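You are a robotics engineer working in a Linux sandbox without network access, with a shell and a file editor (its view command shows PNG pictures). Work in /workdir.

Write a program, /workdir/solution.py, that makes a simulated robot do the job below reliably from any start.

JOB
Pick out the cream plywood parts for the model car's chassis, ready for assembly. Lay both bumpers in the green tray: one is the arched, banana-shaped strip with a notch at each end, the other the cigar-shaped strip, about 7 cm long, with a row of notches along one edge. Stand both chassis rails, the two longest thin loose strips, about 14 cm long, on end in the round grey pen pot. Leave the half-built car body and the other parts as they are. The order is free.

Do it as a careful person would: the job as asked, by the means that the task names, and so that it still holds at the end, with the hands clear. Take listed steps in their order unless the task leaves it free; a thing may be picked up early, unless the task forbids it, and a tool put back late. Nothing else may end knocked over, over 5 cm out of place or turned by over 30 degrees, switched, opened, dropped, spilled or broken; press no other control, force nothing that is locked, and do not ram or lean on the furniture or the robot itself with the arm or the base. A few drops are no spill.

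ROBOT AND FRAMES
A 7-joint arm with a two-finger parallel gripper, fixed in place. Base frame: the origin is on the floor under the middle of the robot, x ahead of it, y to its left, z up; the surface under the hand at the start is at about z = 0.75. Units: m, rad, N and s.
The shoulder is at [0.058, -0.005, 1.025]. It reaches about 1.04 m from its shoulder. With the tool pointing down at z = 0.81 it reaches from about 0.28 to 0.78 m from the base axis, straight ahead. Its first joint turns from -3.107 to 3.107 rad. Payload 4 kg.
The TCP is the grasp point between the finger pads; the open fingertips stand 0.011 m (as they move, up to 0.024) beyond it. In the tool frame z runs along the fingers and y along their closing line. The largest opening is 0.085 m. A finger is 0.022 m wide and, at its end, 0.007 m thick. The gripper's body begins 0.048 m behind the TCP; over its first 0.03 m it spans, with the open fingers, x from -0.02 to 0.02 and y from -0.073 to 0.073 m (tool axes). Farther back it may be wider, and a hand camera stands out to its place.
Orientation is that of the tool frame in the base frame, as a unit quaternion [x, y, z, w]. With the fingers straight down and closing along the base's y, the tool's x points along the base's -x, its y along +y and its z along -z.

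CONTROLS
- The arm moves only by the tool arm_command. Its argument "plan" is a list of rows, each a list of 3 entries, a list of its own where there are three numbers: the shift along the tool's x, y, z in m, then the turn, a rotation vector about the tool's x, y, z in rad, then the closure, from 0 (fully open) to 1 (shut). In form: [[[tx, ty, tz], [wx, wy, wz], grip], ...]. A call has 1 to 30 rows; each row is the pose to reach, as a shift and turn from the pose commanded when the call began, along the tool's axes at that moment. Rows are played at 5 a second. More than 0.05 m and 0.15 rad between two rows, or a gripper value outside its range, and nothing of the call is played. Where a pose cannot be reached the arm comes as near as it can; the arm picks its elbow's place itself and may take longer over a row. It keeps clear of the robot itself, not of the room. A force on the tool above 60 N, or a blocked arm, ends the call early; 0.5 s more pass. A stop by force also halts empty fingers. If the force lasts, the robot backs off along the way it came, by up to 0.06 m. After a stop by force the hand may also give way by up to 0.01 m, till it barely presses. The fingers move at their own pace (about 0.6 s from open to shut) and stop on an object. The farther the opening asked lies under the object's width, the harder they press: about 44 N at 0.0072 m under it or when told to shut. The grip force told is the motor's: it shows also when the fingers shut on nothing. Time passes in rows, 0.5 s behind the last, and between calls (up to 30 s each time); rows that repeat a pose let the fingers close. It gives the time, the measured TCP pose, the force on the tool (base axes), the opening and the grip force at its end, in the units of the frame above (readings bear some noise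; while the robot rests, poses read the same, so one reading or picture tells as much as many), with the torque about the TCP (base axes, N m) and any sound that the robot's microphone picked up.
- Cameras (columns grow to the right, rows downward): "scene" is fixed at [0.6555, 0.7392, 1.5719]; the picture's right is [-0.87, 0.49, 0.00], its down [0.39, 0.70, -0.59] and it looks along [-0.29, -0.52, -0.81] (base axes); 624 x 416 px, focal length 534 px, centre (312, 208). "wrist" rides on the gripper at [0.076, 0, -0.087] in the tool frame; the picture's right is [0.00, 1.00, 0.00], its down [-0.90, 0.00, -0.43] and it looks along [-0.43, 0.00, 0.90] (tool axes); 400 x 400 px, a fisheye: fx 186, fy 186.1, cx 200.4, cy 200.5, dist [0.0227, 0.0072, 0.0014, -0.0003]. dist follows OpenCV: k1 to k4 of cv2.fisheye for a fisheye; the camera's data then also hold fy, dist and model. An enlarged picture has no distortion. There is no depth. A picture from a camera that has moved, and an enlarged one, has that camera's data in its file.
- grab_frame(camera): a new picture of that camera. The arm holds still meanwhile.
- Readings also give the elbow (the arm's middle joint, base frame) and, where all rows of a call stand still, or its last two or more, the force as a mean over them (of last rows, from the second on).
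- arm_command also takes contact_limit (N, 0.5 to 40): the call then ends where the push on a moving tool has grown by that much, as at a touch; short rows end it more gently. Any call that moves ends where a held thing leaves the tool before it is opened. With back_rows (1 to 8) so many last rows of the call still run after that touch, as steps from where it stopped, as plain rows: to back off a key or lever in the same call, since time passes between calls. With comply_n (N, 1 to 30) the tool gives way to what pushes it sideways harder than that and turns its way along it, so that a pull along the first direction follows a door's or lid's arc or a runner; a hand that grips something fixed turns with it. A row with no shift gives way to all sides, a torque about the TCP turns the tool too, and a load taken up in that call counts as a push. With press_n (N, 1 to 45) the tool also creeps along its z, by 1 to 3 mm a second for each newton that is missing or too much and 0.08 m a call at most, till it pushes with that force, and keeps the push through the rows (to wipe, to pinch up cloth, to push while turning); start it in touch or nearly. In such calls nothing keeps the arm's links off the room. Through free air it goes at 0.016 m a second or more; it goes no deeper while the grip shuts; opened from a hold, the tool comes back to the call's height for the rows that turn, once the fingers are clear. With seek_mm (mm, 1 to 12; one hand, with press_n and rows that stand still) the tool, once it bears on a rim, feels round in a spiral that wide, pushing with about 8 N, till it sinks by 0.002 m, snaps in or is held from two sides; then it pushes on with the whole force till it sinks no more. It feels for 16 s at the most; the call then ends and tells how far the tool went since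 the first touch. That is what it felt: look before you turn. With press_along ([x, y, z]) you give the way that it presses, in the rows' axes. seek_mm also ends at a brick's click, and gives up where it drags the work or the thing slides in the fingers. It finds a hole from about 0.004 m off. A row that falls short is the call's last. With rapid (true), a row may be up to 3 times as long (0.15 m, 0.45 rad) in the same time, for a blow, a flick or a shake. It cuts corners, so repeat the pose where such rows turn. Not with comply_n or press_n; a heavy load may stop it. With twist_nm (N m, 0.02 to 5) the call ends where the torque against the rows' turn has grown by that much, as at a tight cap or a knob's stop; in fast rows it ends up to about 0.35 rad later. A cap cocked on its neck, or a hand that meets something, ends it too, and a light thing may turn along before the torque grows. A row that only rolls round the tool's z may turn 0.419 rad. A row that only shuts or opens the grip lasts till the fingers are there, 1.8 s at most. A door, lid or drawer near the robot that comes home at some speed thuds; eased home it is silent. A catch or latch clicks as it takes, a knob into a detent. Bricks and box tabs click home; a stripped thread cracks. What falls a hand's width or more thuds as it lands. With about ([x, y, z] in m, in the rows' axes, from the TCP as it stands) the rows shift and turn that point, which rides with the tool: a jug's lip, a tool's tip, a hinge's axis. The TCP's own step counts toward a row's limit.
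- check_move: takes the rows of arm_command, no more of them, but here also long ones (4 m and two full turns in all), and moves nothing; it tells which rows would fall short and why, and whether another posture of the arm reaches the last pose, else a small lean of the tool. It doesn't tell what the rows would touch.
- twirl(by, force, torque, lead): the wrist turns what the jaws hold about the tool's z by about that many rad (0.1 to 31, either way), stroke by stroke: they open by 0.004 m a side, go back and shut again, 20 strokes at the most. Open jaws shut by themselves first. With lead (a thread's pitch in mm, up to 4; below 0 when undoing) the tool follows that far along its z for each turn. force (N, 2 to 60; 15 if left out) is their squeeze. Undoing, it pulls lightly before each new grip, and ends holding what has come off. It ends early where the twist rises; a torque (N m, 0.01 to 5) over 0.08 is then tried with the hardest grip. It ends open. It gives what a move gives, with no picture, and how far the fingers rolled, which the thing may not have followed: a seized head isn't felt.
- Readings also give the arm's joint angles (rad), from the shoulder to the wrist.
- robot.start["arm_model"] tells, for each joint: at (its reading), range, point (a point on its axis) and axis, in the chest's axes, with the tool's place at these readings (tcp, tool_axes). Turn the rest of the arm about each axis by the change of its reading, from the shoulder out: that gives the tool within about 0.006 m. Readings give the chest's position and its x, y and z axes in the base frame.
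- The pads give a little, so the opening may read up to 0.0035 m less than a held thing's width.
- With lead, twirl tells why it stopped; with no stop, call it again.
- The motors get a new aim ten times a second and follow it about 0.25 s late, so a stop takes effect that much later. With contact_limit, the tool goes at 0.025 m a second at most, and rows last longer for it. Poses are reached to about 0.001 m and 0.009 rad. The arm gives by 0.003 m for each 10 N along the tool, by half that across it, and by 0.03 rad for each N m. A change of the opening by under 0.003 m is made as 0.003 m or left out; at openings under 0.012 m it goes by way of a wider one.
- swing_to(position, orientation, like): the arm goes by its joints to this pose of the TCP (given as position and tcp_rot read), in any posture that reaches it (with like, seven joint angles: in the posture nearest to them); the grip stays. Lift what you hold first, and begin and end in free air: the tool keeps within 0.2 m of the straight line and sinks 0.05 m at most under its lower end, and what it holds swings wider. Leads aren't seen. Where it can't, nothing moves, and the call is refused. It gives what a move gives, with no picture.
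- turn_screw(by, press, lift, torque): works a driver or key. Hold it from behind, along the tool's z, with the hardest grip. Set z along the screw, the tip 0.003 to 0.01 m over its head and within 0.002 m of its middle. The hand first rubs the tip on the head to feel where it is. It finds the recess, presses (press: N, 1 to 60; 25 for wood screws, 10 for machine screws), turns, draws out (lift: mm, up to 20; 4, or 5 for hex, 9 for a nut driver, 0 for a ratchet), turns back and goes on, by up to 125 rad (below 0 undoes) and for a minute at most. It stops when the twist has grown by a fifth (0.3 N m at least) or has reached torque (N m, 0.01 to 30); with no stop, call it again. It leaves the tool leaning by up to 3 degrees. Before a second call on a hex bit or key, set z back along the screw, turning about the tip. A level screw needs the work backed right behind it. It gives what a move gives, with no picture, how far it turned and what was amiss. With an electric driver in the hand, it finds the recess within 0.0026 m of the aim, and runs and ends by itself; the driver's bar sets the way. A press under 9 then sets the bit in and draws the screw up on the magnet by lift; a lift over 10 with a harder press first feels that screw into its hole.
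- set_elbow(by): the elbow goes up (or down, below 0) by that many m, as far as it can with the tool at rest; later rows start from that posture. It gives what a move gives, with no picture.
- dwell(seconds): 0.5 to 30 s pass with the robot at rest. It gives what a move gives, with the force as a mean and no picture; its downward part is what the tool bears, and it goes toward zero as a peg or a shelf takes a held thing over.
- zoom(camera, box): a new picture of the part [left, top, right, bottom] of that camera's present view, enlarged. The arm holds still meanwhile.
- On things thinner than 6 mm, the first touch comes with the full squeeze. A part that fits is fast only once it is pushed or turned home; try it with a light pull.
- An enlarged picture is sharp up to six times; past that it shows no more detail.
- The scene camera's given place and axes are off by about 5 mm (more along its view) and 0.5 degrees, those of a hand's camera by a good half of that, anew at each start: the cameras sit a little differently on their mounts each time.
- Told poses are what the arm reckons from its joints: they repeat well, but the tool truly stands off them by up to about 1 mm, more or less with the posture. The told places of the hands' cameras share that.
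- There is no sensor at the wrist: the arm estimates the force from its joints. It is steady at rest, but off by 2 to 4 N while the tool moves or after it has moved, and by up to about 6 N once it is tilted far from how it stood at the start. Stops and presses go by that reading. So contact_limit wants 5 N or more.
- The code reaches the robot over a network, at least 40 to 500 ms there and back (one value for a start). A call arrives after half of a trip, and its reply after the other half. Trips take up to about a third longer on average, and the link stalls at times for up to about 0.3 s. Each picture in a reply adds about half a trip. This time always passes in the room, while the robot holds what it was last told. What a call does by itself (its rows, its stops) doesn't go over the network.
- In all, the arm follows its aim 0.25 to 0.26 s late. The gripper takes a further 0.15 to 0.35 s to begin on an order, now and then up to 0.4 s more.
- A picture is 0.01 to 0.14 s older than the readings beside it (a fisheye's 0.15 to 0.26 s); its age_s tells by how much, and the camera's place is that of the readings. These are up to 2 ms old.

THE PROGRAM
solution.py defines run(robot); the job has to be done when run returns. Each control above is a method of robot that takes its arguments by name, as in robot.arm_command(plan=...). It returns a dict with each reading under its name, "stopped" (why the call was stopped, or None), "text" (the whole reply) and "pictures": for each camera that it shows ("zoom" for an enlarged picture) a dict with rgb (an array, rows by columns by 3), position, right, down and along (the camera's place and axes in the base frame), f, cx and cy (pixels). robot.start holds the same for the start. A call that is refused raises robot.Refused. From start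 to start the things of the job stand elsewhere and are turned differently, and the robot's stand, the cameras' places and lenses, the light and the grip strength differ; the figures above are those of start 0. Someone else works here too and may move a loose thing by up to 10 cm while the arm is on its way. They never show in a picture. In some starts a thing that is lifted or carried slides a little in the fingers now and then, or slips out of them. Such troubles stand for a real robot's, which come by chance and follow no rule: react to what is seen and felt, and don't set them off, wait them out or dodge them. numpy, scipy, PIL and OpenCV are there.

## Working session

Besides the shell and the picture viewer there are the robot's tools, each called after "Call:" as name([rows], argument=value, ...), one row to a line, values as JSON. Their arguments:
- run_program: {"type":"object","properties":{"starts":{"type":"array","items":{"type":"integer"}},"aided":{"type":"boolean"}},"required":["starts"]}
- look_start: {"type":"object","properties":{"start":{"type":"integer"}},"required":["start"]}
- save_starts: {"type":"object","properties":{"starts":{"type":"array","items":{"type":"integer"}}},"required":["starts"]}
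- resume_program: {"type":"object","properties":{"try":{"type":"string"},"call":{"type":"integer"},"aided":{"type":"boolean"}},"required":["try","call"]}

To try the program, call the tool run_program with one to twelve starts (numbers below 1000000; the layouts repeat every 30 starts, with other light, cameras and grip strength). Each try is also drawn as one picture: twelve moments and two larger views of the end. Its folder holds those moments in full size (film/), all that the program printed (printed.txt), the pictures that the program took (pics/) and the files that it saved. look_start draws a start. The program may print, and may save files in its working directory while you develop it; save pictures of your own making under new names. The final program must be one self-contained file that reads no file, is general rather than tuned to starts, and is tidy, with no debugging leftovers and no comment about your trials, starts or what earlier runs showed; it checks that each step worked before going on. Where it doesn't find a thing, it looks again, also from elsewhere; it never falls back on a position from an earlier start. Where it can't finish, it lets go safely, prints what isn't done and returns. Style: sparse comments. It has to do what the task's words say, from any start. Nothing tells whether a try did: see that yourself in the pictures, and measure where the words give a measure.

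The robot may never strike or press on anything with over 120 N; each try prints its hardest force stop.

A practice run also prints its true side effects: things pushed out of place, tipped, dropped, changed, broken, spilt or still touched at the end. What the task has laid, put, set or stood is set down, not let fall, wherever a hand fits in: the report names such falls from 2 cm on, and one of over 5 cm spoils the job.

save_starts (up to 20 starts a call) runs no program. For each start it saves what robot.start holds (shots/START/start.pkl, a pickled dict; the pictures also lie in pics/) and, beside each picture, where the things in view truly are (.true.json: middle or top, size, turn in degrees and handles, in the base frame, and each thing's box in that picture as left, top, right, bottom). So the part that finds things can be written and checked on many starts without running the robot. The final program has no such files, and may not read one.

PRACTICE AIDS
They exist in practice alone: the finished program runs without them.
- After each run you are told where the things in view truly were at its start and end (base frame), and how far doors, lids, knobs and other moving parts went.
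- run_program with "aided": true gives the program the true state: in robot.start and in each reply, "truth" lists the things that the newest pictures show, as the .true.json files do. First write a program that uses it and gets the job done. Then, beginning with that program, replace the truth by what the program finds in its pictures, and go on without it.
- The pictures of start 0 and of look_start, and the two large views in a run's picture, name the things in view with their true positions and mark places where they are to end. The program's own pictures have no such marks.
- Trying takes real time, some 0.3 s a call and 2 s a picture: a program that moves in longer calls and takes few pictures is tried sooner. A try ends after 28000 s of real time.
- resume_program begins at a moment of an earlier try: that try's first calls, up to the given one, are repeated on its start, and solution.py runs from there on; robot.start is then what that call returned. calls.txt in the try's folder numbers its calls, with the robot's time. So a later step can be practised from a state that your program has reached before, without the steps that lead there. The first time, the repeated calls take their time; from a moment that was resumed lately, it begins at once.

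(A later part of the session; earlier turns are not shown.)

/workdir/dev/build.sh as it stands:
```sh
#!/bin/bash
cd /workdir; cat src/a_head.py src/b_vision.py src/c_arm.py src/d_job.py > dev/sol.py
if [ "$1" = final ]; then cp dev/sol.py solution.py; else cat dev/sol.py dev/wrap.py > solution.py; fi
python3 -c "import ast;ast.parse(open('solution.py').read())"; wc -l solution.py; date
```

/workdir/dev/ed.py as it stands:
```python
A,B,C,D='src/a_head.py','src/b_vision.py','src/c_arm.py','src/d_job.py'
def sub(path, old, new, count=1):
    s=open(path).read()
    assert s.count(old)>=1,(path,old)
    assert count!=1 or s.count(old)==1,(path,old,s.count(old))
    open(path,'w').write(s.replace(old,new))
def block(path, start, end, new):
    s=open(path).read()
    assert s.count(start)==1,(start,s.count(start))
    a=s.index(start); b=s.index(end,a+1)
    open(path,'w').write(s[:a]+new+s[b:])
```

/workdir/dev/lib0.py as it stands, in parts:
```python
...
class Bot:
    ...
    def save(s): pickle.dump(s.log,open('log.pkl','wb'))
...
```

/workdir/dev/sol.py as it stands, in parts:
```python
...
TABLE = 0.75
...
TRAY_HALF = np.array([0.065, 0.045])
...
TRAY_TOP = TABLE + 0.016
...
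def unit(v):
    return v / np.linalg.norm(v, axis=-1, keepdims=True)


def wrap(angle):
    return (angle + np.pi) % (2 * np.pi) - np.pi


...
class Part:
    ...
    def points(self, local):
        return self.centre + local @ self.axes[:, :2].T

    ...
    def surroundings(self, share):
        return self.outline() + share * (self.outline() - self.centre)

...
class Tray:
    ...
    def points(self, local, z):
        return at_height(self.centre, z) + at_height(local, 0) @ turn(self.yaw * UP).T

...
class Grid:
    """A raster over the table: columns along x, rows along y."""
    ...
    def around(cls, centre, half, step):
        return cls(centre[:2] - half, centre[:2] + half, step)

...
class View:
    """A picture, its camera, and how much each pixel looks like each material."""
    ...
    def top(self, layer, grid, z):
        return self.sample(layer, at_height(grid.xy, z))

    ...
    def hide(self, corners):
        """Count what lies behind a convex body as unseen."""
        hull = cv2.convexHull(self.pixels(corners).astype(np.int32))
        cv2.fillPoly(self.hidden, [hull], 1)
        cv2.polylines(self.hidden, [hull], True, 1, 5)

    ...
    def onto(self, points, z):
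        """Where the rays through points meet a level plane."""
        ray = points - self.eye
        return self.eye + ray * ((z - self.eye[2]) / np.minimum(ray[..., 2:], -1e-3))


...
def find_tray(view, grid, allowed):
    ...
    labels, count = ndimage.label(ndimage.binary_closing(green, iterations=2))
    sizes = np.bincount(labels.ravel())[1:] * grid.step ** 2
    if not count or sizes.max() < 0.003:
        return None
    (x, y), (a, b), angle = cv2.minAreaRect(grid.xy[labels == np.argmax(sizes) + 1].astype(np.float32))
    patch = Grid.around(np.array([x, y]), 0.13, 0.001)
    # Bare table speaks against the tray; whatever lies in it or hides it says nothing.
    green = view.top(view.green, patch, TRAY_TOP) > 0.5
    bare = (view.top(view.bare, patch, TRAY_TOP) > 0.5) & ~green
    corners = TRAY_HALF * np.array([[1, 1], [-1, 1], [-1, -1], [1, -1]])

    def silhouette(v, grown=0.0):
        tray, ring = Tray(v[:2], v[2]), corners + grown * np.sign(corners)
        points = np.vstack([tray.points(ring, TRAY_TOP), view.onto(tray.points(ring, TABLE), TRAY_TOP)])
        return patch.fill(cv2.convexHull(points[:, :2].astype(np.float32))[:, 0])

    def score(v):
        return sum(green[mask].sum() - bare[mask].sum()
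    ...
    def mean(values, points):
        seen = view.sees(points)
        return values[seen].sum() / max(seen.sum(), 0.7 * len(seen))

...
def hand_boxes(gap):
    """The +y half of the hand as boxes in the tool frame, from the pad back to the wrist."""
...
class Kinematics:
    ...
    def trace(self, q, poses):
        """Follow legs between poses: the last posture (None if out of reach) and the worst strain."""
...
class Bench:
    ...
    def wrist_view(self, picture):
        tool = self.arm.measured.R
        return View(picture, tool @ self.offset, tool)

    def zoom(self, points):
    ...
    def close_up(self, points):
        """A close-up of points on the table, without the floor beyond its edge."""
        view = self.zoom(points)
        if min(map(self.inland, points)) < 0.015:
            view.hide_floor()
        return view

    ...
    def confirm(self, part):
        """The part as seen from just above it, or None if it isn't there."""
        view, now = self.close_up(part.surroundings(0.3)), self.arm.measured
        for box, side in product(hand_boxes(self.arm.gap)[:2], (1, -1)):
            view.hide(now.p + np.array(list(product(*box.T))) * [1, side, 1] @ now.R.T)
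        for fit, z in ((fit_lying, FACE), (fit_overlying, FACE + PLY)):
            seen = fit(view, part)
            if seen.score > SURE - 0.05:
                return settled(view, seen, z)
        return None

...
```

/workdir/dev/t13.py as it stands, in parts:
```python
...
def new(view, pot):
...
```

View /workdir/dev/o.png

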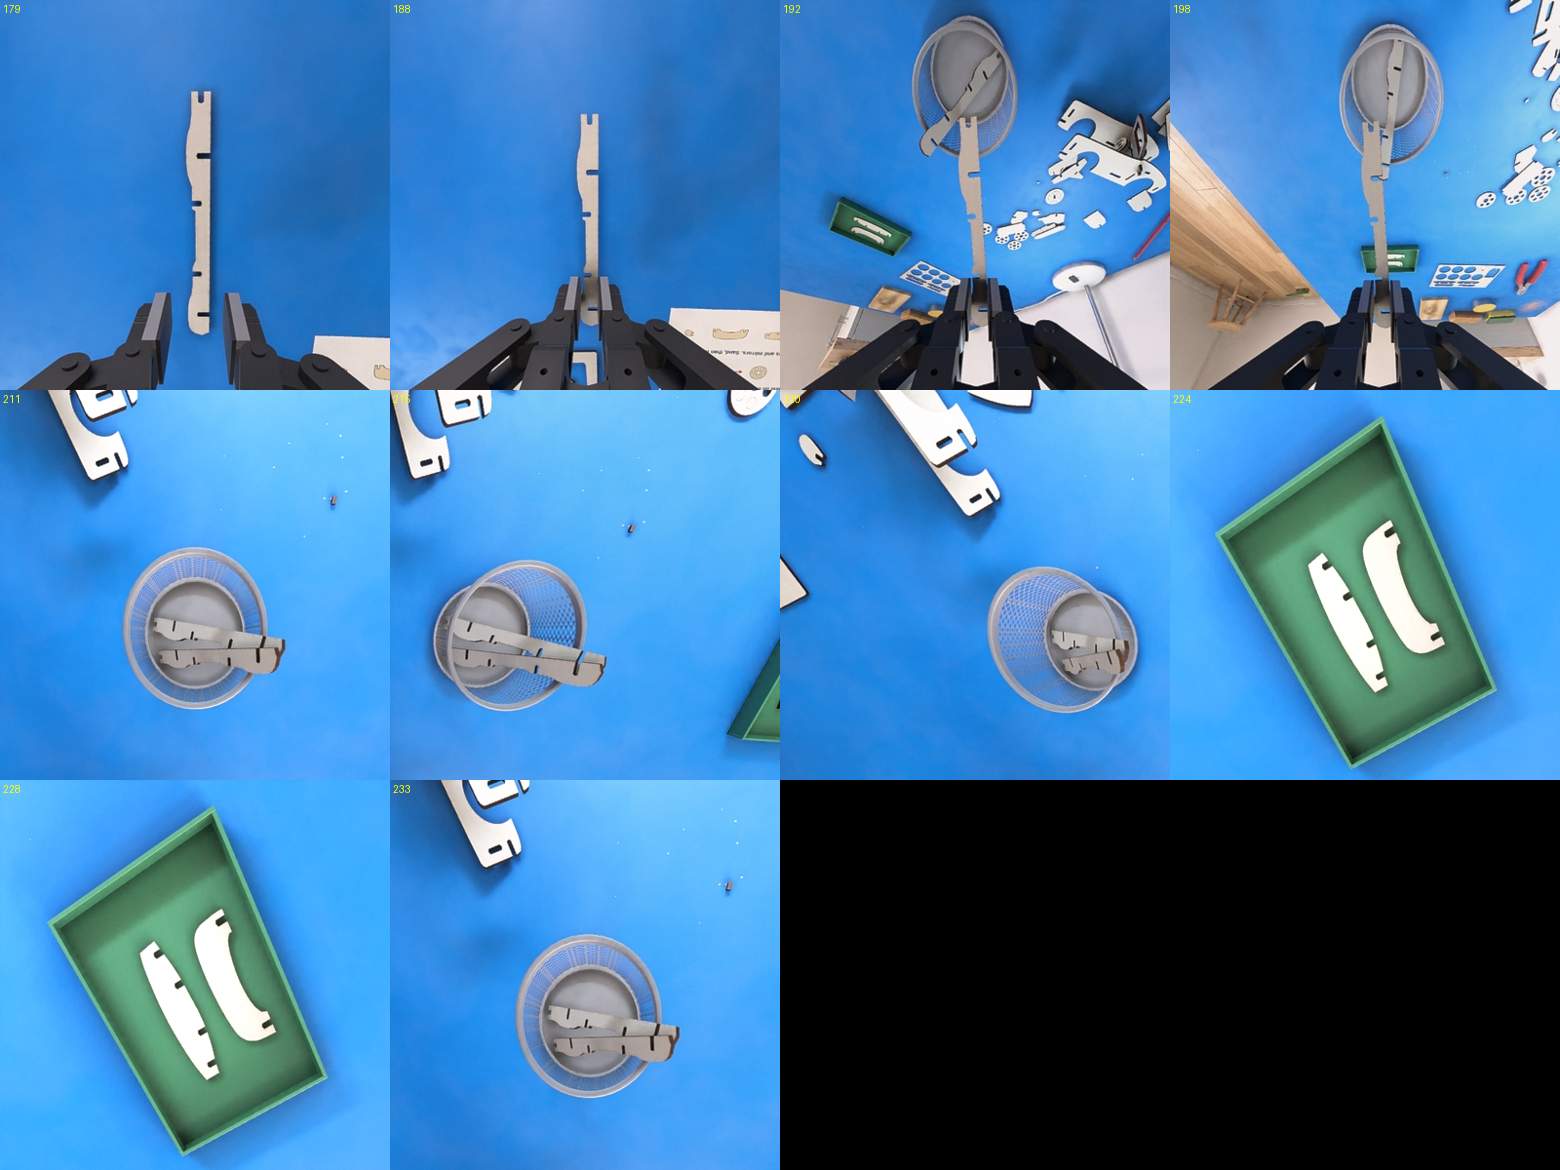

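Call:
run_program(starts=[112], aided=true)

```text
start 112: the program ran to its end; ended at 373 s after 171 calls; force stops 0; side effects: none; picture: runs/028_start112/film.png
truly, at the start (base frame, m): front bumper middle [0.577, 0.403, 0.751], turned 33.0 degrees; parts tray top [0.636, 0.273, 0.751], turned -139.0 degrees; rear bumper middle [0.571, 0.444, 0.751], turned -4.0 degrees; chassis rail middle [0.589, -0.083, 0.751], turned -2.0 degrees; pen pot middle [0.425, 0.422, 0.799], turned 146.0 degrees; chassis rail middle [0.368, 0.201, 0.751], turned -77.0 degrees
truly, at the end (base frame, m): front bumper middle [0.642, 0.266, 0.753], turned 42.0 degrees; parts tray top [0.636, 0.273, 0.751], turned -139.0 degrees; rear bumper middle [0.619, 0.293, 0.753], turned 43.0 degrees; chassis rail middle [0.417, 0.424, 0.81], turned -48.0 degrees; pen pot middle [0.422, 0.42, 0.799], turned 149.0 degrees; chassis rail middle [0.44, 0.418, 0.815], turned -41.0 degrees; parts tray middle [0.636, 0.273, 0.758], turned -139.0 degrees; wood chip middle [0.604, 0.355, 0.751], turned -57.0 degrees; knock-out middle [0.691, 0.362, 0.751], turned 51.0 degrees; knock-out middle [0.688, 0.371, 0.751], turned 51.0 degrees; spoked wheel middle [0.697, 0.369, 0.751], turned 51.0 degrees; floor plate middle [0.704, 0.423, 0.754], turned -78.0 degrees; seat side middle [0.684, 0.435, 0.751], turned -23.0 degrees; spoked wheel middle [0.731, 0.405, 0.751], turned 55.0 degrees; wing mirror middle [0.668, 0.47, 0.751], turned -71.0 degrees; dashboard middle [0.583, 0.5, 0.751], turned -64.0 degrees
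#171 Both bumpers lie in the tray and both rails stand in the pot.
#171 cpu 161
```

```bash
cd /workdir; cut -c1-60 runs/027_start112/calls.txt | sed -n 140,285p | awk '{printf "%s:%s:%s ", $1,$2,substr($4,1,5)}'; cat > solution.py <<'E'
def run(robot):
    s = robot.start
    print(s.get('text', '')[:700])
    r = robot.grab_frame(camera='wrist')
    for t in r.get('truth', []):
        if 'bumper' in t['name']: print({k: v for k, v in t.items() if k != 'box'})
E
```

```text
140:292.4:check 141:293.4:arm_c 142:300.0:arm_c 143:301.0:arm_c 144:301.1:grab_ 145:304.2:arm_c 146:305.6:dwell 147:305.7:zoom 148:307.0:arm_c 149:308.8:arm_c 150:313.9:arm_c 151:314.8:arm_c 152:315.9:arm_c 153:317.1:arm_c 154:318.9:arm_c 155:325.1:arm_c 156:325.2:grab_ 157:334.7:dwell 158:334.8:zoom 159:339.5:check 160:340.8:arm_c 161:343.2:arm_c 162:343.3:grab_ 163:345.9:arm_c 164:347.3:dwell 165:347.4:zoom 166:348.6:arm_c 167:350.3:arm_c 168:353.2:arm_c 169:354.0:arm_c 170:355.8:arm_c 171:356.8:arm_c 172:358.7:arm_c 173:360.5:arm_c 174:360.6:grab_ 175:369.5:dwell 176:369.6:zoom 177:381.9:check 178:383.8:arm_c 179:385.6:arm_c 180:385.7:grab_ 181:388.1:arm_c 182:389.5:dwell 183:389.6:zoom 184:391.6:arm_c 185:393.2:arm_c 186:393.2:grab_ 187:400.8:dwell 188:400.9:zoom 189:409.8:check 190:410.6:arm_c 191:417.2:arm_c 192:418.6:arm_c 193:418.6:grab_ 194:421.2:arm_c 195:422.6:dwell 196:422.7:zoom 197:423.8:arm_c 198:425.6:arm_c 199:430.0:arm_c 200:432.0:arm_c 201:432.8:arm_c 202:434.2:arm_c 203:435.6:dwell 204:435.7:zoom 205:437.7:check 206:444.3:arm_c 207:449.7:arm_c 208:451.1:dwell 209:451.1:zoom 210:451.8:grab_ 211:452.9:arm_c 212:454.5:arm_c 213:456.3:arm_c 214:457.3:arm_c 215:458.2:check 216:462.4:arm_c 217:463.8:dwell 218:463.9:zoom 219:464.5:grab_ 220:465.6:check 221:468.0:arm_c 222:469.3:dwell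 223:469.4:zoom 224:471.1:grab_ 225:472.2:arm_c 226:473.8:arm_c 227:475.6:arm_c 228:476.6:arm_c 229:477.4:check 230:478.8:arm_c 231:480.2:dwell 232:480.2:zoom 233:481.7:grab_ 234:482.8:arm_c 235:484.4:arm_c 236:486.1:arm_c 237:487.1:arm_c 238:487.7:check 239:488.9:arm_c 240:490.3:dwell 241:490.4:zoom 242:492.0:grab_ 243:493.4:arm_c 244:495.0:arm_c 245:496.6:arm_c 246:497.6:arm_c 247:498.5:check 248:499.7:arm_c 249:501.1:dwell 250:501.1:zoom 251:502.6:grab_ 252:503.7:arm_c 253:505.3:arm_c 254:506.9:arm_c 255:507.9:arm_c 256:508.9:arm_c 257:515.6:arm_c 258:517.1:arm_c 259:521.4:arm_c 260:522.6:arm_c 261:524.4:arm_c 262:525.6:arm_c 263:533.9:swing 264:534.9:arm_c 265:535.0:grab_ 266:537.2:dwell 267:537.3:zoom 268:544.0:arm_c 269:544.1:grab_ 270:551.4:dwell 271:551.4:zoom 272:558.9:check 273:559.7:arm_c 274:561.5:arm_c 275:561.5:grab_ 276:563.9:arm_c 277:565.3:dwell 278:565.4:zoom 279:566.5:arm_c 280:568.3:arm_c 281:570.8:arm_c 282:572.3:arm_c 283:573.6:arm_c 284:575.0:arm_c 285:576.4:dwell 
```

Call:
resume_program(try="027_start112", call=94, aided=true)

```text
start 112: the program ran to its end; ended at 192 s after 1 calls; force stops 0; side effects: rear bumper was dropped, not set down; picture: runs/029_start112/film.png
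truly, at the start (base frame, m): front bumper middle [0.577, 0.403, 0.751], turned 33.0 degrees; parts tray top [0.636, 0.273, 0.751], turned -139.0 degrees; rear bumper middle [0.571, 0.444, 0.751], turned -4.0 degrees; chassis rail middle [0.589, -0.083, 0.751], turned -2.0 degrees; pen pot middle [0.425, 0.422, 0.799], turned 146.0 degrees; chassis rail middle [0.368, 0.201, 0.751], turned -77.0 degrees
truly, at the end (base frame, m): front bumper middle [0.632, 0.279, 0.753], turned 41.0 degrees; parts tray top [0.636, 0.273, 0.751], turned -139.0 degrees; rear bumper middle [0.626, 0.314, 0.766], turned 144.0 degrees; chassis rail middle [0.589, -0.083, 0.751], turned -2.0 degrees; pen pot middle [0.425, 0.422, 0.799], turned 146.0 degrees; chassis rail middle [0.368, 0.201, 0.751], turned -77.0 degrees; parts tray middle [0.636, 0.273, 0.758], turned -139.0 degrees; spoked wheel middle [0.697, 0.369, 0.751], turned 51.0 degrees; floor plate middle [0.704, 0.423, 0.754], turned -78.0 degrees; spoked wheel middle [0.731, 0.405, 0.751], turned 55.0 degrees; seat side middle [0.684, 0.435, 0.751], turned -23.0 degrees; spoked wheel middle [0.727, 0.445, 0.751], turned 39.0 degrees; wing mirror middle [0.668, 0.47, 0.751], turned -71.0 degrees; spoked wheel middle [0.756, 0.432, 0.751], turned 1.0 degrees; hub disc middle [0.636, 0.497, 0.751], turned 15.0 degrees; dashboard middle [0.583, 0.5, 0.751], turned -64.0 degrees
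t: 192.1
position: [0.6196, 0.253, 0.9541]
tcp_rot: [0.977, -0.198, -0.082, -0.018]
ft_force: [0.1, 0.1, -0.4]
wrist_torque: [-0.06, 0.07, 0.09]
finger_gap: 0.056
grasp_force: 0.2
joint angles: [0.274, 0.944, -0.293, 0.698, 0.106, 1.63, -0.862]
elbow: [0.3889, 0.086, 1.273]
joints allow a turn about the tool's z of: [2.443, -4.189]
chest position: [-0.0, -0.0001, 1.025]
chest axes: [[1.0, 0.0, 0.0001], [0.0, 1.0, 0.0], [-0.0001, 0.0, 1.0]]
heard: thud
stopped in row 6: the held thing left the tool; the commanded pose is now the measured one
{'name': 'front bumper', 'centre': [0.632, 0.279, 0.753], 'size': [0.071, 0.016, 0.003], 'yaw': 41.0, 'tilt': 0, 'foot_top_z': [0.752, 0.755]}
{'name': 'rear bumper', 'centre': [0.625, 0.315, 0.766], 'size': [0.063, 0.021, 0.003], 'yaw': 144.0, 'tilt': 19, 'foot_top_z': [0.754, 0.778]}
```

Call:
resume_program(try="027_start112", call=259, aided=true)

```text
start 112: the program ran to its end; ended at 520 s after 1 calls; force stops 0; side effects: rear bumper was dropped, not set down; picture: runs/030_start112/film.png
truly, at the start (base frame, m): front bumper middle [0.577, 0.403, 0.751], turned 33.0 degrees; parts tray top [0.636, 0.273, 0.751], turned -139.0 degrees; rear bumper middle [0.571, 0.444, 0.751], turned -4.0 degrees; chassis rail middle [0.589, -0.083, 0.751], turned -2.0 degrees; pen pot middle [0.425, 0.422, 0.799], turned 146.0 degrees; chassis rail middle [0.368, 0.201, 0.751], turned -77.0 degrees
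truly, at the end (base frame, m): front bumper middle [0.626, 0.31, 0.753], turned 64.0 degrees; parts tray top [0.632, 0.311, 0.751], turned -114.0 degrees; rear bumper middle [0.531, 0.303, 0.751], turned -76.0 degrees; chassis rail middle [0.589, -0.083, 0.751], turned -2.0 degrees; pen pot middle [0.425, 0.422, 0.799], turned 146.0 degrees; chassis rail middle [0.368, 0.201, 0.751], turned -77.0 degrees; parts tray middle [0.632, 0.311, 0.758], turned -114.0 degrees; spoked wheel middle [0.699, 0.372, 0.751], turned 53.0 degrees; seat side middle [0.684, 0.435, 0.751], turned -23.0 degrees; floor plate middle [0.704, 0.423, 0.754], turned -78.0 degrees; spoked wheel middle [0.731, 0.405, 0.751], turned 55.0 degrees; dashboard middle [0.583, 0.5, 0.751], turned -64.0 degrees; hub disc middle [0.636, 0.497, 0.751], turned 15.0 degrees; spoked wheel middle [0.727, 0.445, 0.751], turned 39.0 degrees; console rib middle [0.601, 0.516, 0.751], turned -54.0 degrees; spoked wheel middle [0.756, 0.432, 0.751], turned 1.0 degrees
t: 520.0
position: [0.5728, 0.2826, 0.7773]
tcp_rot: [-0.554, 0.797, 0.087, 0.223]
ft_force: [-0.1, -0.5, -0.4]
wrist_torque: [0.0, -0.15, 0.0]
finger_gap: 0.0112
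grasp_force: 0.2
joint angles: [-0.18, 1.035, -0.904, 1.782, 1.319, 0.436, 2.913]
elbow: [0.4119, -0.072, 1.244]
joints allow a turn about the tool's z of: [6.283, -0.175]
chest position: [-0.0, -0.0001, 1.025]
chest axes: [[1.0, 0.0, 0.0], [0.0, 1.0, 0.0], [0.0, 0.0, 1.0]]
{'name': 'front bumper', 'centre': [0.626, 0.31, 0.753], 'size': [0.071, 0.016, 0.003], 'yaw': 64.0, 'tilt': 0, 'foot_top_z': [0.752, 0.755]}
{'name': 'rear bumper', 'centre': [0.531, 0.303, 0.751], 'size': [0.063, 0.021, 0.003], 'yaw': -76.0, 'tilt': 180, 'foot_top_z': [0.75, 0.753]}
```

```bash
cd /workdir; cat runs/027_start112/pics/112_wrist.json; echo; python3 - <<'E'
from PIL import Image
im=Image.new('RGB',(1600,800))
for i,n in enumerate(('106','112')):
    im.paste(Image.open(f'runs/027_start112/pics/{n}_wrist.png').convert('RGB').resize((800,800)),(800*i,0))
im.save('dev/o.png')
E
ls dev; cat dev/t22.py
```

```text
{"position": [0.7144, 0.1845, 0.8659], "right": [-0.7536, -0.6573, -0.0017], "down": [-0.5, 0.5716, 0.6506], "along": [-0.4267, 0.4912, -0.7593], "f": 186.0, "cx": 200.4, "cy": 200.5, "fy": 186.1, "dist": [0.0227, 0.0072, 0.0014, -0.0003], "model": "fisheye", "age_s": 0.223}
build.sh
col.py
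drop25.pkl
drops.py
e1.py
e10.py
e11.py
e2.py
e3.py
e3b.py
e4.py
e5.py
e6.py
e7.py
e8.py
e9.py
ed.py
final_v1.py
g.pkl
geo.py
held.pkl
lib0.py
mkpoly.py
model0.py
o.png
o2.png
ov.py
ov2.py
pics.py
polys.pkl
potset.pkl
potset.py
replay.py
s.png
s2.png
scenes0.png
scenes1.png
scenes2.png
scenes3.png
sheet.py
showlog.py
sol.py
solution_keep.py
src_v3
src_v4
t1.py
t10.py
t11.py
t12.py
t13.py
t14.py
t15.py
t16.py
t17.py
t18.py
t19.py
t2.py
t20.py
t21.py
t22.py
t23.py
t24.py
t25.py
t26.py
t27.py
t28.py
t29.py
t3.py
t30.py
t4.py
t5.py
t6.py
t7.py
t8.py
t9.py
tr.sh
wrap.py
x1.py
import sys,pickle,re,glob; sys.path.insert(0,'/workdir/dev')
from sol import *
np.set_printoptions(precision=1,suppress=True,linewidth=160)
for d in sorted(sum((glob.glob('runs/'+p) for p in sys.argv[1:]),[])):
    log=pickle.load(open(d+'/log.pkl','rb')); n=0; out=[]
    for line in open(d+'/trace.txt'):
        m=re.match(r'   #(\d+)',line)
        if m: n=int(m[1])
        m=re.match(r' confirm -> <(\w+).* c=\[(.*?)\]',line)
        if m:
            c=np.array(eval(m[2])); r=log[n-1][2]; R=Rotation.from_quat(r['tcp_rot']).as_matrix()
            ts=[t for t in log[n][2].get('truth',[]) if 'centre' in t and ('rail' in t['name'] or 'bumper' in t['name'])]
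            if not ts: continue
            t=min(ts,key=lambda t:np.linalg.norm(np.array(t['centre'])-c))
            e=(c-t['centre'])[:2]*1000; x=unit(R[:2,0]); tilt=np.degrees(np.arcsin(R[2,0]))
            out.append(f"{m[1][:3]} t{tilt:+.0f} ({e@x:+.1f},{e@R[:2,1]:+.1f})")
    print(d[5:],' | '.join(out))
```

View /workdir/dev/o.png

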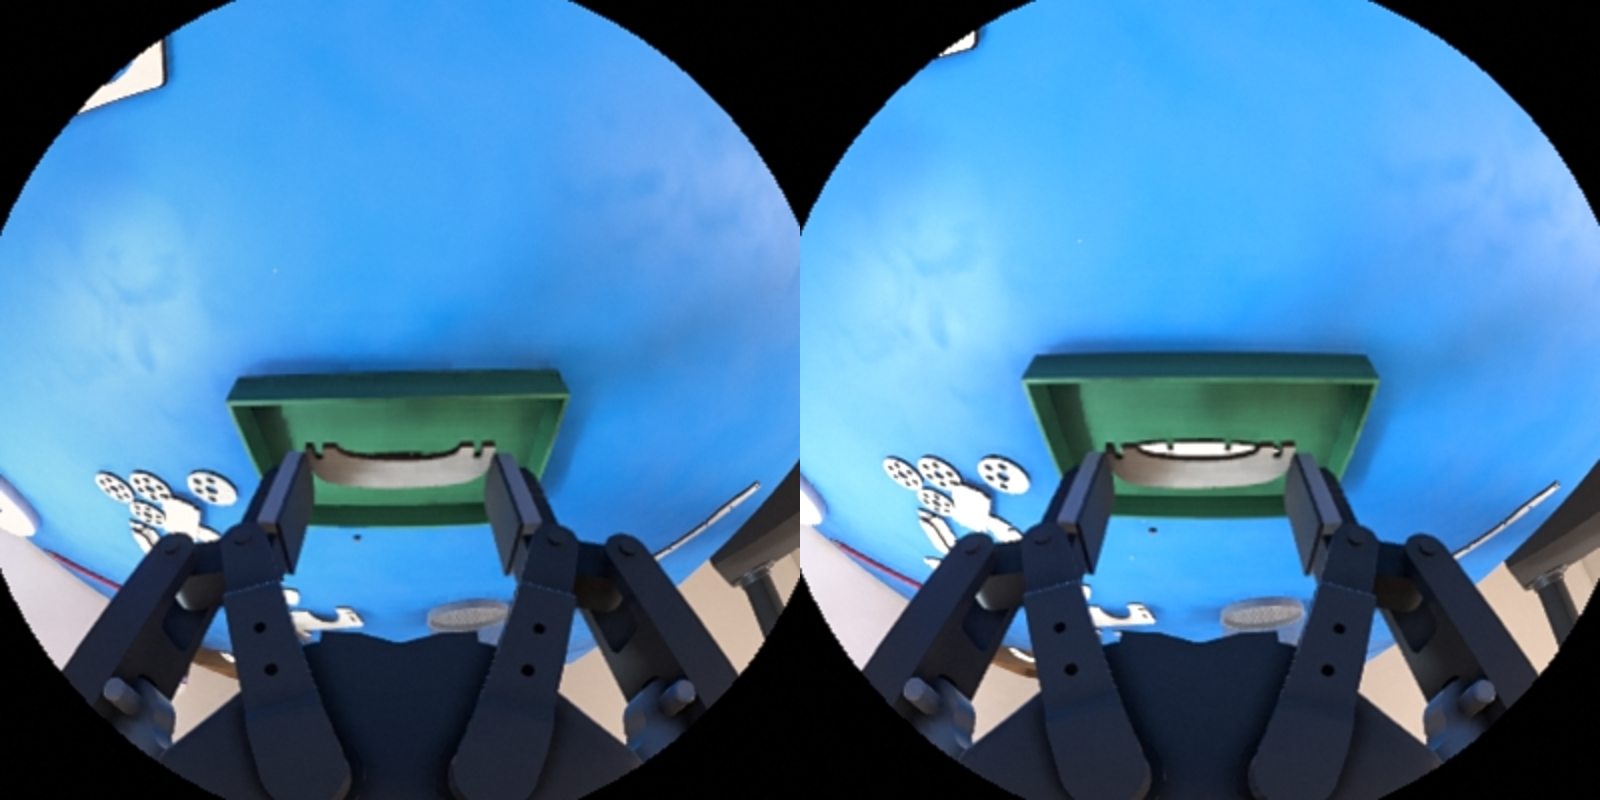

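```bash
cd /workdir; cp dev/final_v1.py solution.py; ls runs | cut -c1-3 | sort | uniq -c | tr '\n' ' '; du -sh runs; cat > dev/t31.py <<'E'
import sys,pickle,re,glob; sys.path.insert(0,'/workdir/dev')
from sol import *
out=[]
for d in sorted(glob.glob('runs/02[0-68]*')):
    try: log=pickle.load(open(d+'/log.pkl','rb'))
    except Exception: continue
    off=np.zeros(3)
    for line in open(d+'/trace.txt'):
        m=re.match(r' camera_offset -> \[(\[.*?\])',line)
        if m: off=np.array(eval(m[1]))
    last=log[0][2]
    for n,(name,kw,r) in enumerate(log):
        if not isinstance(r,dict): continue
        if 'position' in r: last=r
        if name=='grab_frame' and kw['camera']=='wrist':
            t=[t for t in r.get('truth',[]) if t['name']=='parts tray' and 'centre' in t]
            pic=r['pictures']['wrist']
            if t and np.linalg.norm(np.array(t[0]['centre'][:2])-last['position'][:2])<0.12 and last['position'][2]<0.9:
                out.append(dict(run=d[5:],n=n,pic=pic,off=off,p=np.array(last['position']),R=Rotation.from_quat(last['tcp_rot']).as_matrix(),gap=last['finger_gap'],held=last['grasp_force']>3,truth=t[0]))
print(len(out),sum(o['held'] for o in out))
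pickle.dump(out,open('dev/trayset.pkl','wb'))
E
python3 dev/t31.py; grep -h camera_offset runs/026_start30/trace.txt
```

```text
      1 003       1 004       1 005       1 006       1 007       1 008       1 009       1 010       1 011       6 012       1 013       3 014       1 015       5 016       1 017       1 018       8 019       1 020       1 021       6 022       6 023      12 024      12 025      12 026      12 027       1 028       1 029       1 030 4.9G	runs
108 101
 camera_offset -> [[-0.0032, -0.0029, -0.0028], 0.7378] (0.5s)
```

```bash
cd /workdir; cat > dev/t32.py <<'E'
import sys,pickle,json,time; sys.path.insert(0,'/workdir/dev')
from sol import *
from PIL import Image
S=pickle.load(open('dev/trayset.pkl','rb'))
for n in ('106','112'):
    pic=json.load(open(f'runs/027_start112/pics/{n}_wrist.json')); pic['rgb']=np.array(Image.open(f'runs/027_start112/pics/{n}_wrist.png').convert('RGB'))
    ref=S[0]; cam=np.array([ref['pic'][k] for k in ('right','down','along')]); rel=cam@ref['R']; pos=(np.array(ref['pic']['position'])-ref['p'])@ref['R']
    R=np.array([pic[k] for k in ('right','down','along')]).T@rel
    off=eval([l for l in open('runs/028_start112/trace.txt') if 'camera_offset' in l][0].split('-> [')[1].split('],')[0]+']')
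    S.append(dict(run='027_112',n=n,pic=pic,off=np.array(off),p=np.array(pic['position'])-R@pos,R=R,gap=0.061,held=True,truth=dict(centre=[0.636,0.273,0.758],yaw=-139)))
E=[]
for o in S:
    v=View(o['pic'],o['R']@o['off'],o['R'])
    if len(sys.argv)>1:
        for box,side in product(hand_boxes(o['gap'])[:5],(1,-1)):
            v.hide(o['p']+np.array(list(product(*box.T)))*[1,side,1]@o['R'].T)
    g=Grid.around(v.eye,0.3,0.003)
    t=find_tray(v,g,np.ones(g.shape,bool))
    if t is None: print(o['run'],o['n'],o['held'],round(o['gap'],3),'NONE'); continue
    e=(t.centre-o['truth']['centre'][:2])*1000; a=np.degrees(wrap(2*(t.yaw-np.radians(o['truth']['yaw'])))/2)
    x=unit(o['R'][:2,0]); E.append([e@x,e@o['R'][:2,1],a])
    if np.linalg.norm(e)>4 or abs(a)>3: print(o['run'],o['n'],o['held'],round(o['gap'],3),np.round(E[-1],1),round(t.score,2))
E=np.array(E); print(len(E),E.mean(0).round(2),E.std(0).round(2))
E
python3 dev/t32.py
```

```text
024_start17 88 True 0.063 [-6.5  0.8  0.1] 0.81
024_start23 87 True 0.063 [-6.1 -1.1 -1. ] 0.76
024_start28 88 True 0.063 [-5.9 -0.5 -0. ] 0.56
024_start4 95 True 0.063 [-6.3 -0.3 -0.1] 0.76
024_start4 100 True 0.063 [-4.9 -0.6  0.5] 0.87
025_start33 87 True 0.063 [-6.2  0.3 -1. ] 0.79
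025_start48 56 True 0.016 NONE
026_start42 30 False 0.026 [-4.3 -2.7  0.9] 0.67
026_start46 89 True 0.063 [-5.5  0.9  1.5] 0.77
028_start112 87 True 0.063 [-5.7  0.2 -0.2] 0.78
027_112 112 True 0.061 NONE
108 [-0.77  0.05  0.14] [2.11 0.83 0.64]
```

```bash
cd /workdir; cp -r src dev/src_v5; python3 - <<'E'
import sys; sys.path.insert(0,'dev')
from ed import *
sub(B,"""    bare = (view.top(view.bare, patch, TRAY_TOP) > 0.5) & ~green
""","""    bare = (view.top(view.bare * (1 - view.hidden), patch, TRAY_TOP) > 0.5) & ~green
""")
sub(D,"""        tool = self.arm.measured.R
        return View(picture, tool @ self.offset, tool)
""","""        now = self.arm.measured
        view = View(picture, now.R @ self.offset, now.R)
        for box, side in product(hand_boxes(self.arm.gap)[:2], (1, -1)):
            view.hide(now.p + np.array(list(product(*box.T))) * [1, side, 1] @ now.R.T)
        return view
""")
sub(D,"""        view, now = self.close_up(part.surroundings(0.3)), self.arm.measured
        for box, side in product(hand_boxes(self.arm.gap)[:2], (1, -1)):
            view.hide(now.p + np.array(list(product(*box.T))) * [1, side, 1] @ now.R.T)
""","""        view = self.close_up(part.surroundings(0.3))
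""")
E
dev/build.sh final; sed -i 's/hand_boxes(o\[.gap.\])\[:5\]/hand_boxes(o["gap"])[:int(sys.argv[1])]/' dev/t32.py; python3 dev/t32.py 2; python3 dev/t32.py 4
```

```text
1633 solution.py
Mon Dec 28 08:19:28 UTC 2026
022_start22 48 True 0.016 [4.1 0.5 0.8] 0.7
024_start17 88 True 0.063 [-7.8  0.9 -0.3] 0.8
024_start18 87 True 0.063 [-4.1 -0.2 -0.6] 0.72
024_start23 87 True 0.063 [-7.1 -1.  -0.1] 0.75
024_start24 87 True 0.063 [-3.9  1.   0.2] 0.59
024_start28 88 True 0.063 [-6.5 -0.3 -0.6] 0.56
024_start4 95 True 0.063 [-6.3 -1.  -0.2] 0.76
024_start4 100 True 0.063 [-5.7 -0.1 -0.1] 0.86
025_start33 87 True 0.063 [-6.2  0.1 -0.6] 0.78
025_start48 56 True 0.016 NONE
025_start48 104 True 0.063 [-4.7  0.3  1.2] 0.79
025_start53 91 True 0.063 [-4.  -0.3 -0.4] 0.82
026_start42 30 False 0.026 [-4.2 -2.5  0.7] 0.67
026_start46 89 True 0.063 [-5.1 -0.1 -0.2] 0.77
026_start47 86 True 0.063 [-0.4  4.5  3.1] 0.55
028_start112 87 True 0.063 [-6.7 -0.5  0.3] 0.77
109 [-0.95  0.05  0.16] [2.28 0.98 0.72]
023_start25 112 False 0.026 [1.1 4.4 4.4] 0.38
024_start16 87 True 0.063 [-6.5  1.5  0.6] 0.61
024_start17 88 True 0.063 [-7.4  1.1  0.1] 0.8
024_start18 87 True 0.063 [-4.1 -0.2 -0.6] 0.72
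024_start23 87 True 0.063 [-7.1 -1.  -0.1] 0.75
024_start23 93 True 0.062 [-13.4   0.7   0.3] 0.6
024_start24 87 True 0.063 [-5.9  0.7  1.1] 0.57
024_start28 88 True 0.063 [-6.5 -0.3 -0.6] 0.56
024_start4 95 True 0.063 [-6.3 -1.  -0.2] 0.76
024_start4 100 True 0.063 [-5.7 -0.1 -0.1] 0.86
025_start33 87 True 0.063 [-6.2  0.1 -0.6] 0.78
025_start48 56 True 0.016 NONE
025_start48 64 True 0.016 [-5.4 -1.   1. ] 0.41
025_start48 104 True 0.063 [-4.7  0.3  1.2] 0.79
025_start53 91 True 0.063 [-4.  -0.3 -0.4] 0.82
026_start42 30 False 0.026 [-4.9 -1.7  0.8] 0.67
026_start46 89 True 0.063 [-5.1 -0.1 -0.2] 0.77
026_start46 95 True 0.063 [-9.5 -0.3 -0.5] 0.57
028_start112 87 True 0.063 [-6.7 -0.5  0.3] 0.77
027_112 106 True 0.061 [-6.2  0.3  2.6] 0.57
027_112 112 True 0.061 [-10.8  -0.2   1.1] 0.54
109 [-1.86  0.14  0.35] [2.78 0.94 0.79]
```

```bash
cd /workdir; cat > dev/t33.py <<'E'
import sys,pickle; sys.path.insert(0,'/workdir/dev')
from sol import *
S=pickle.load(open('dev/trayset.pkl','rb'))
out=[]
for o in S:
    if (o['run'],o['n']) not in (('024_start17',88),('025_start48',56),('026_start47',86)): continue
    v=View(o['pic'],o['R']@o['off'],o['R'])
    for box,side in product(hand_boxes(o['gap'])[:2],(1,-1)):
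        v.hide(o['p']+np.array(list(product(*box.T)))*[1,side,1]@o['R'].T)
    g=Grid.around(v.eye,0.3,0.003); t=find_tray(v,g,np.ones(g.shape,bool))
    T=Tray(np.array(o['truth']['centre'][:2]),np.radians(o['truth']['yaw']))
    patch=Grid.around(T.centre,0.13,0.0005)
    a=v.top(v.rgb,patch,TRAY_TOP).astype(np.uint8)[...,::-1].copy()
    b=np.dstack([v.top(v.bare*(1-v.hidden),patch,TRAY_TOP),v.top(v.green,patch,TRAY_TOP),v.top(v.hidden,patch,TRAY_TOP)*0.5]); b=(b*255).astype(np.uint8)
    c=TRAY_HALF*np.array([[1,1],[-1,1],[-1,-1],[1,-1]])
    for im in (a,b):
        for tr,col in ((T,(255,255,255)),(t,(0,0,255))):
            if tr is None: continue
            for pts in (tr.points(c,TRAY_TOP),v.onto(tr.points(c,TABLE),TRAY_TOP)):
                cv2.polylines(im,[((pts[:,:2]-patch.low)/patch.step).astype(np.int32)],True,col,1)
    out.append(np.vstack([a[:520,:520],b[:520,:520]]))
cv2.imwrite('dev/o.png',np.hstack(out))
E
python3 dev/t33.py
```

```text
(no output)
```

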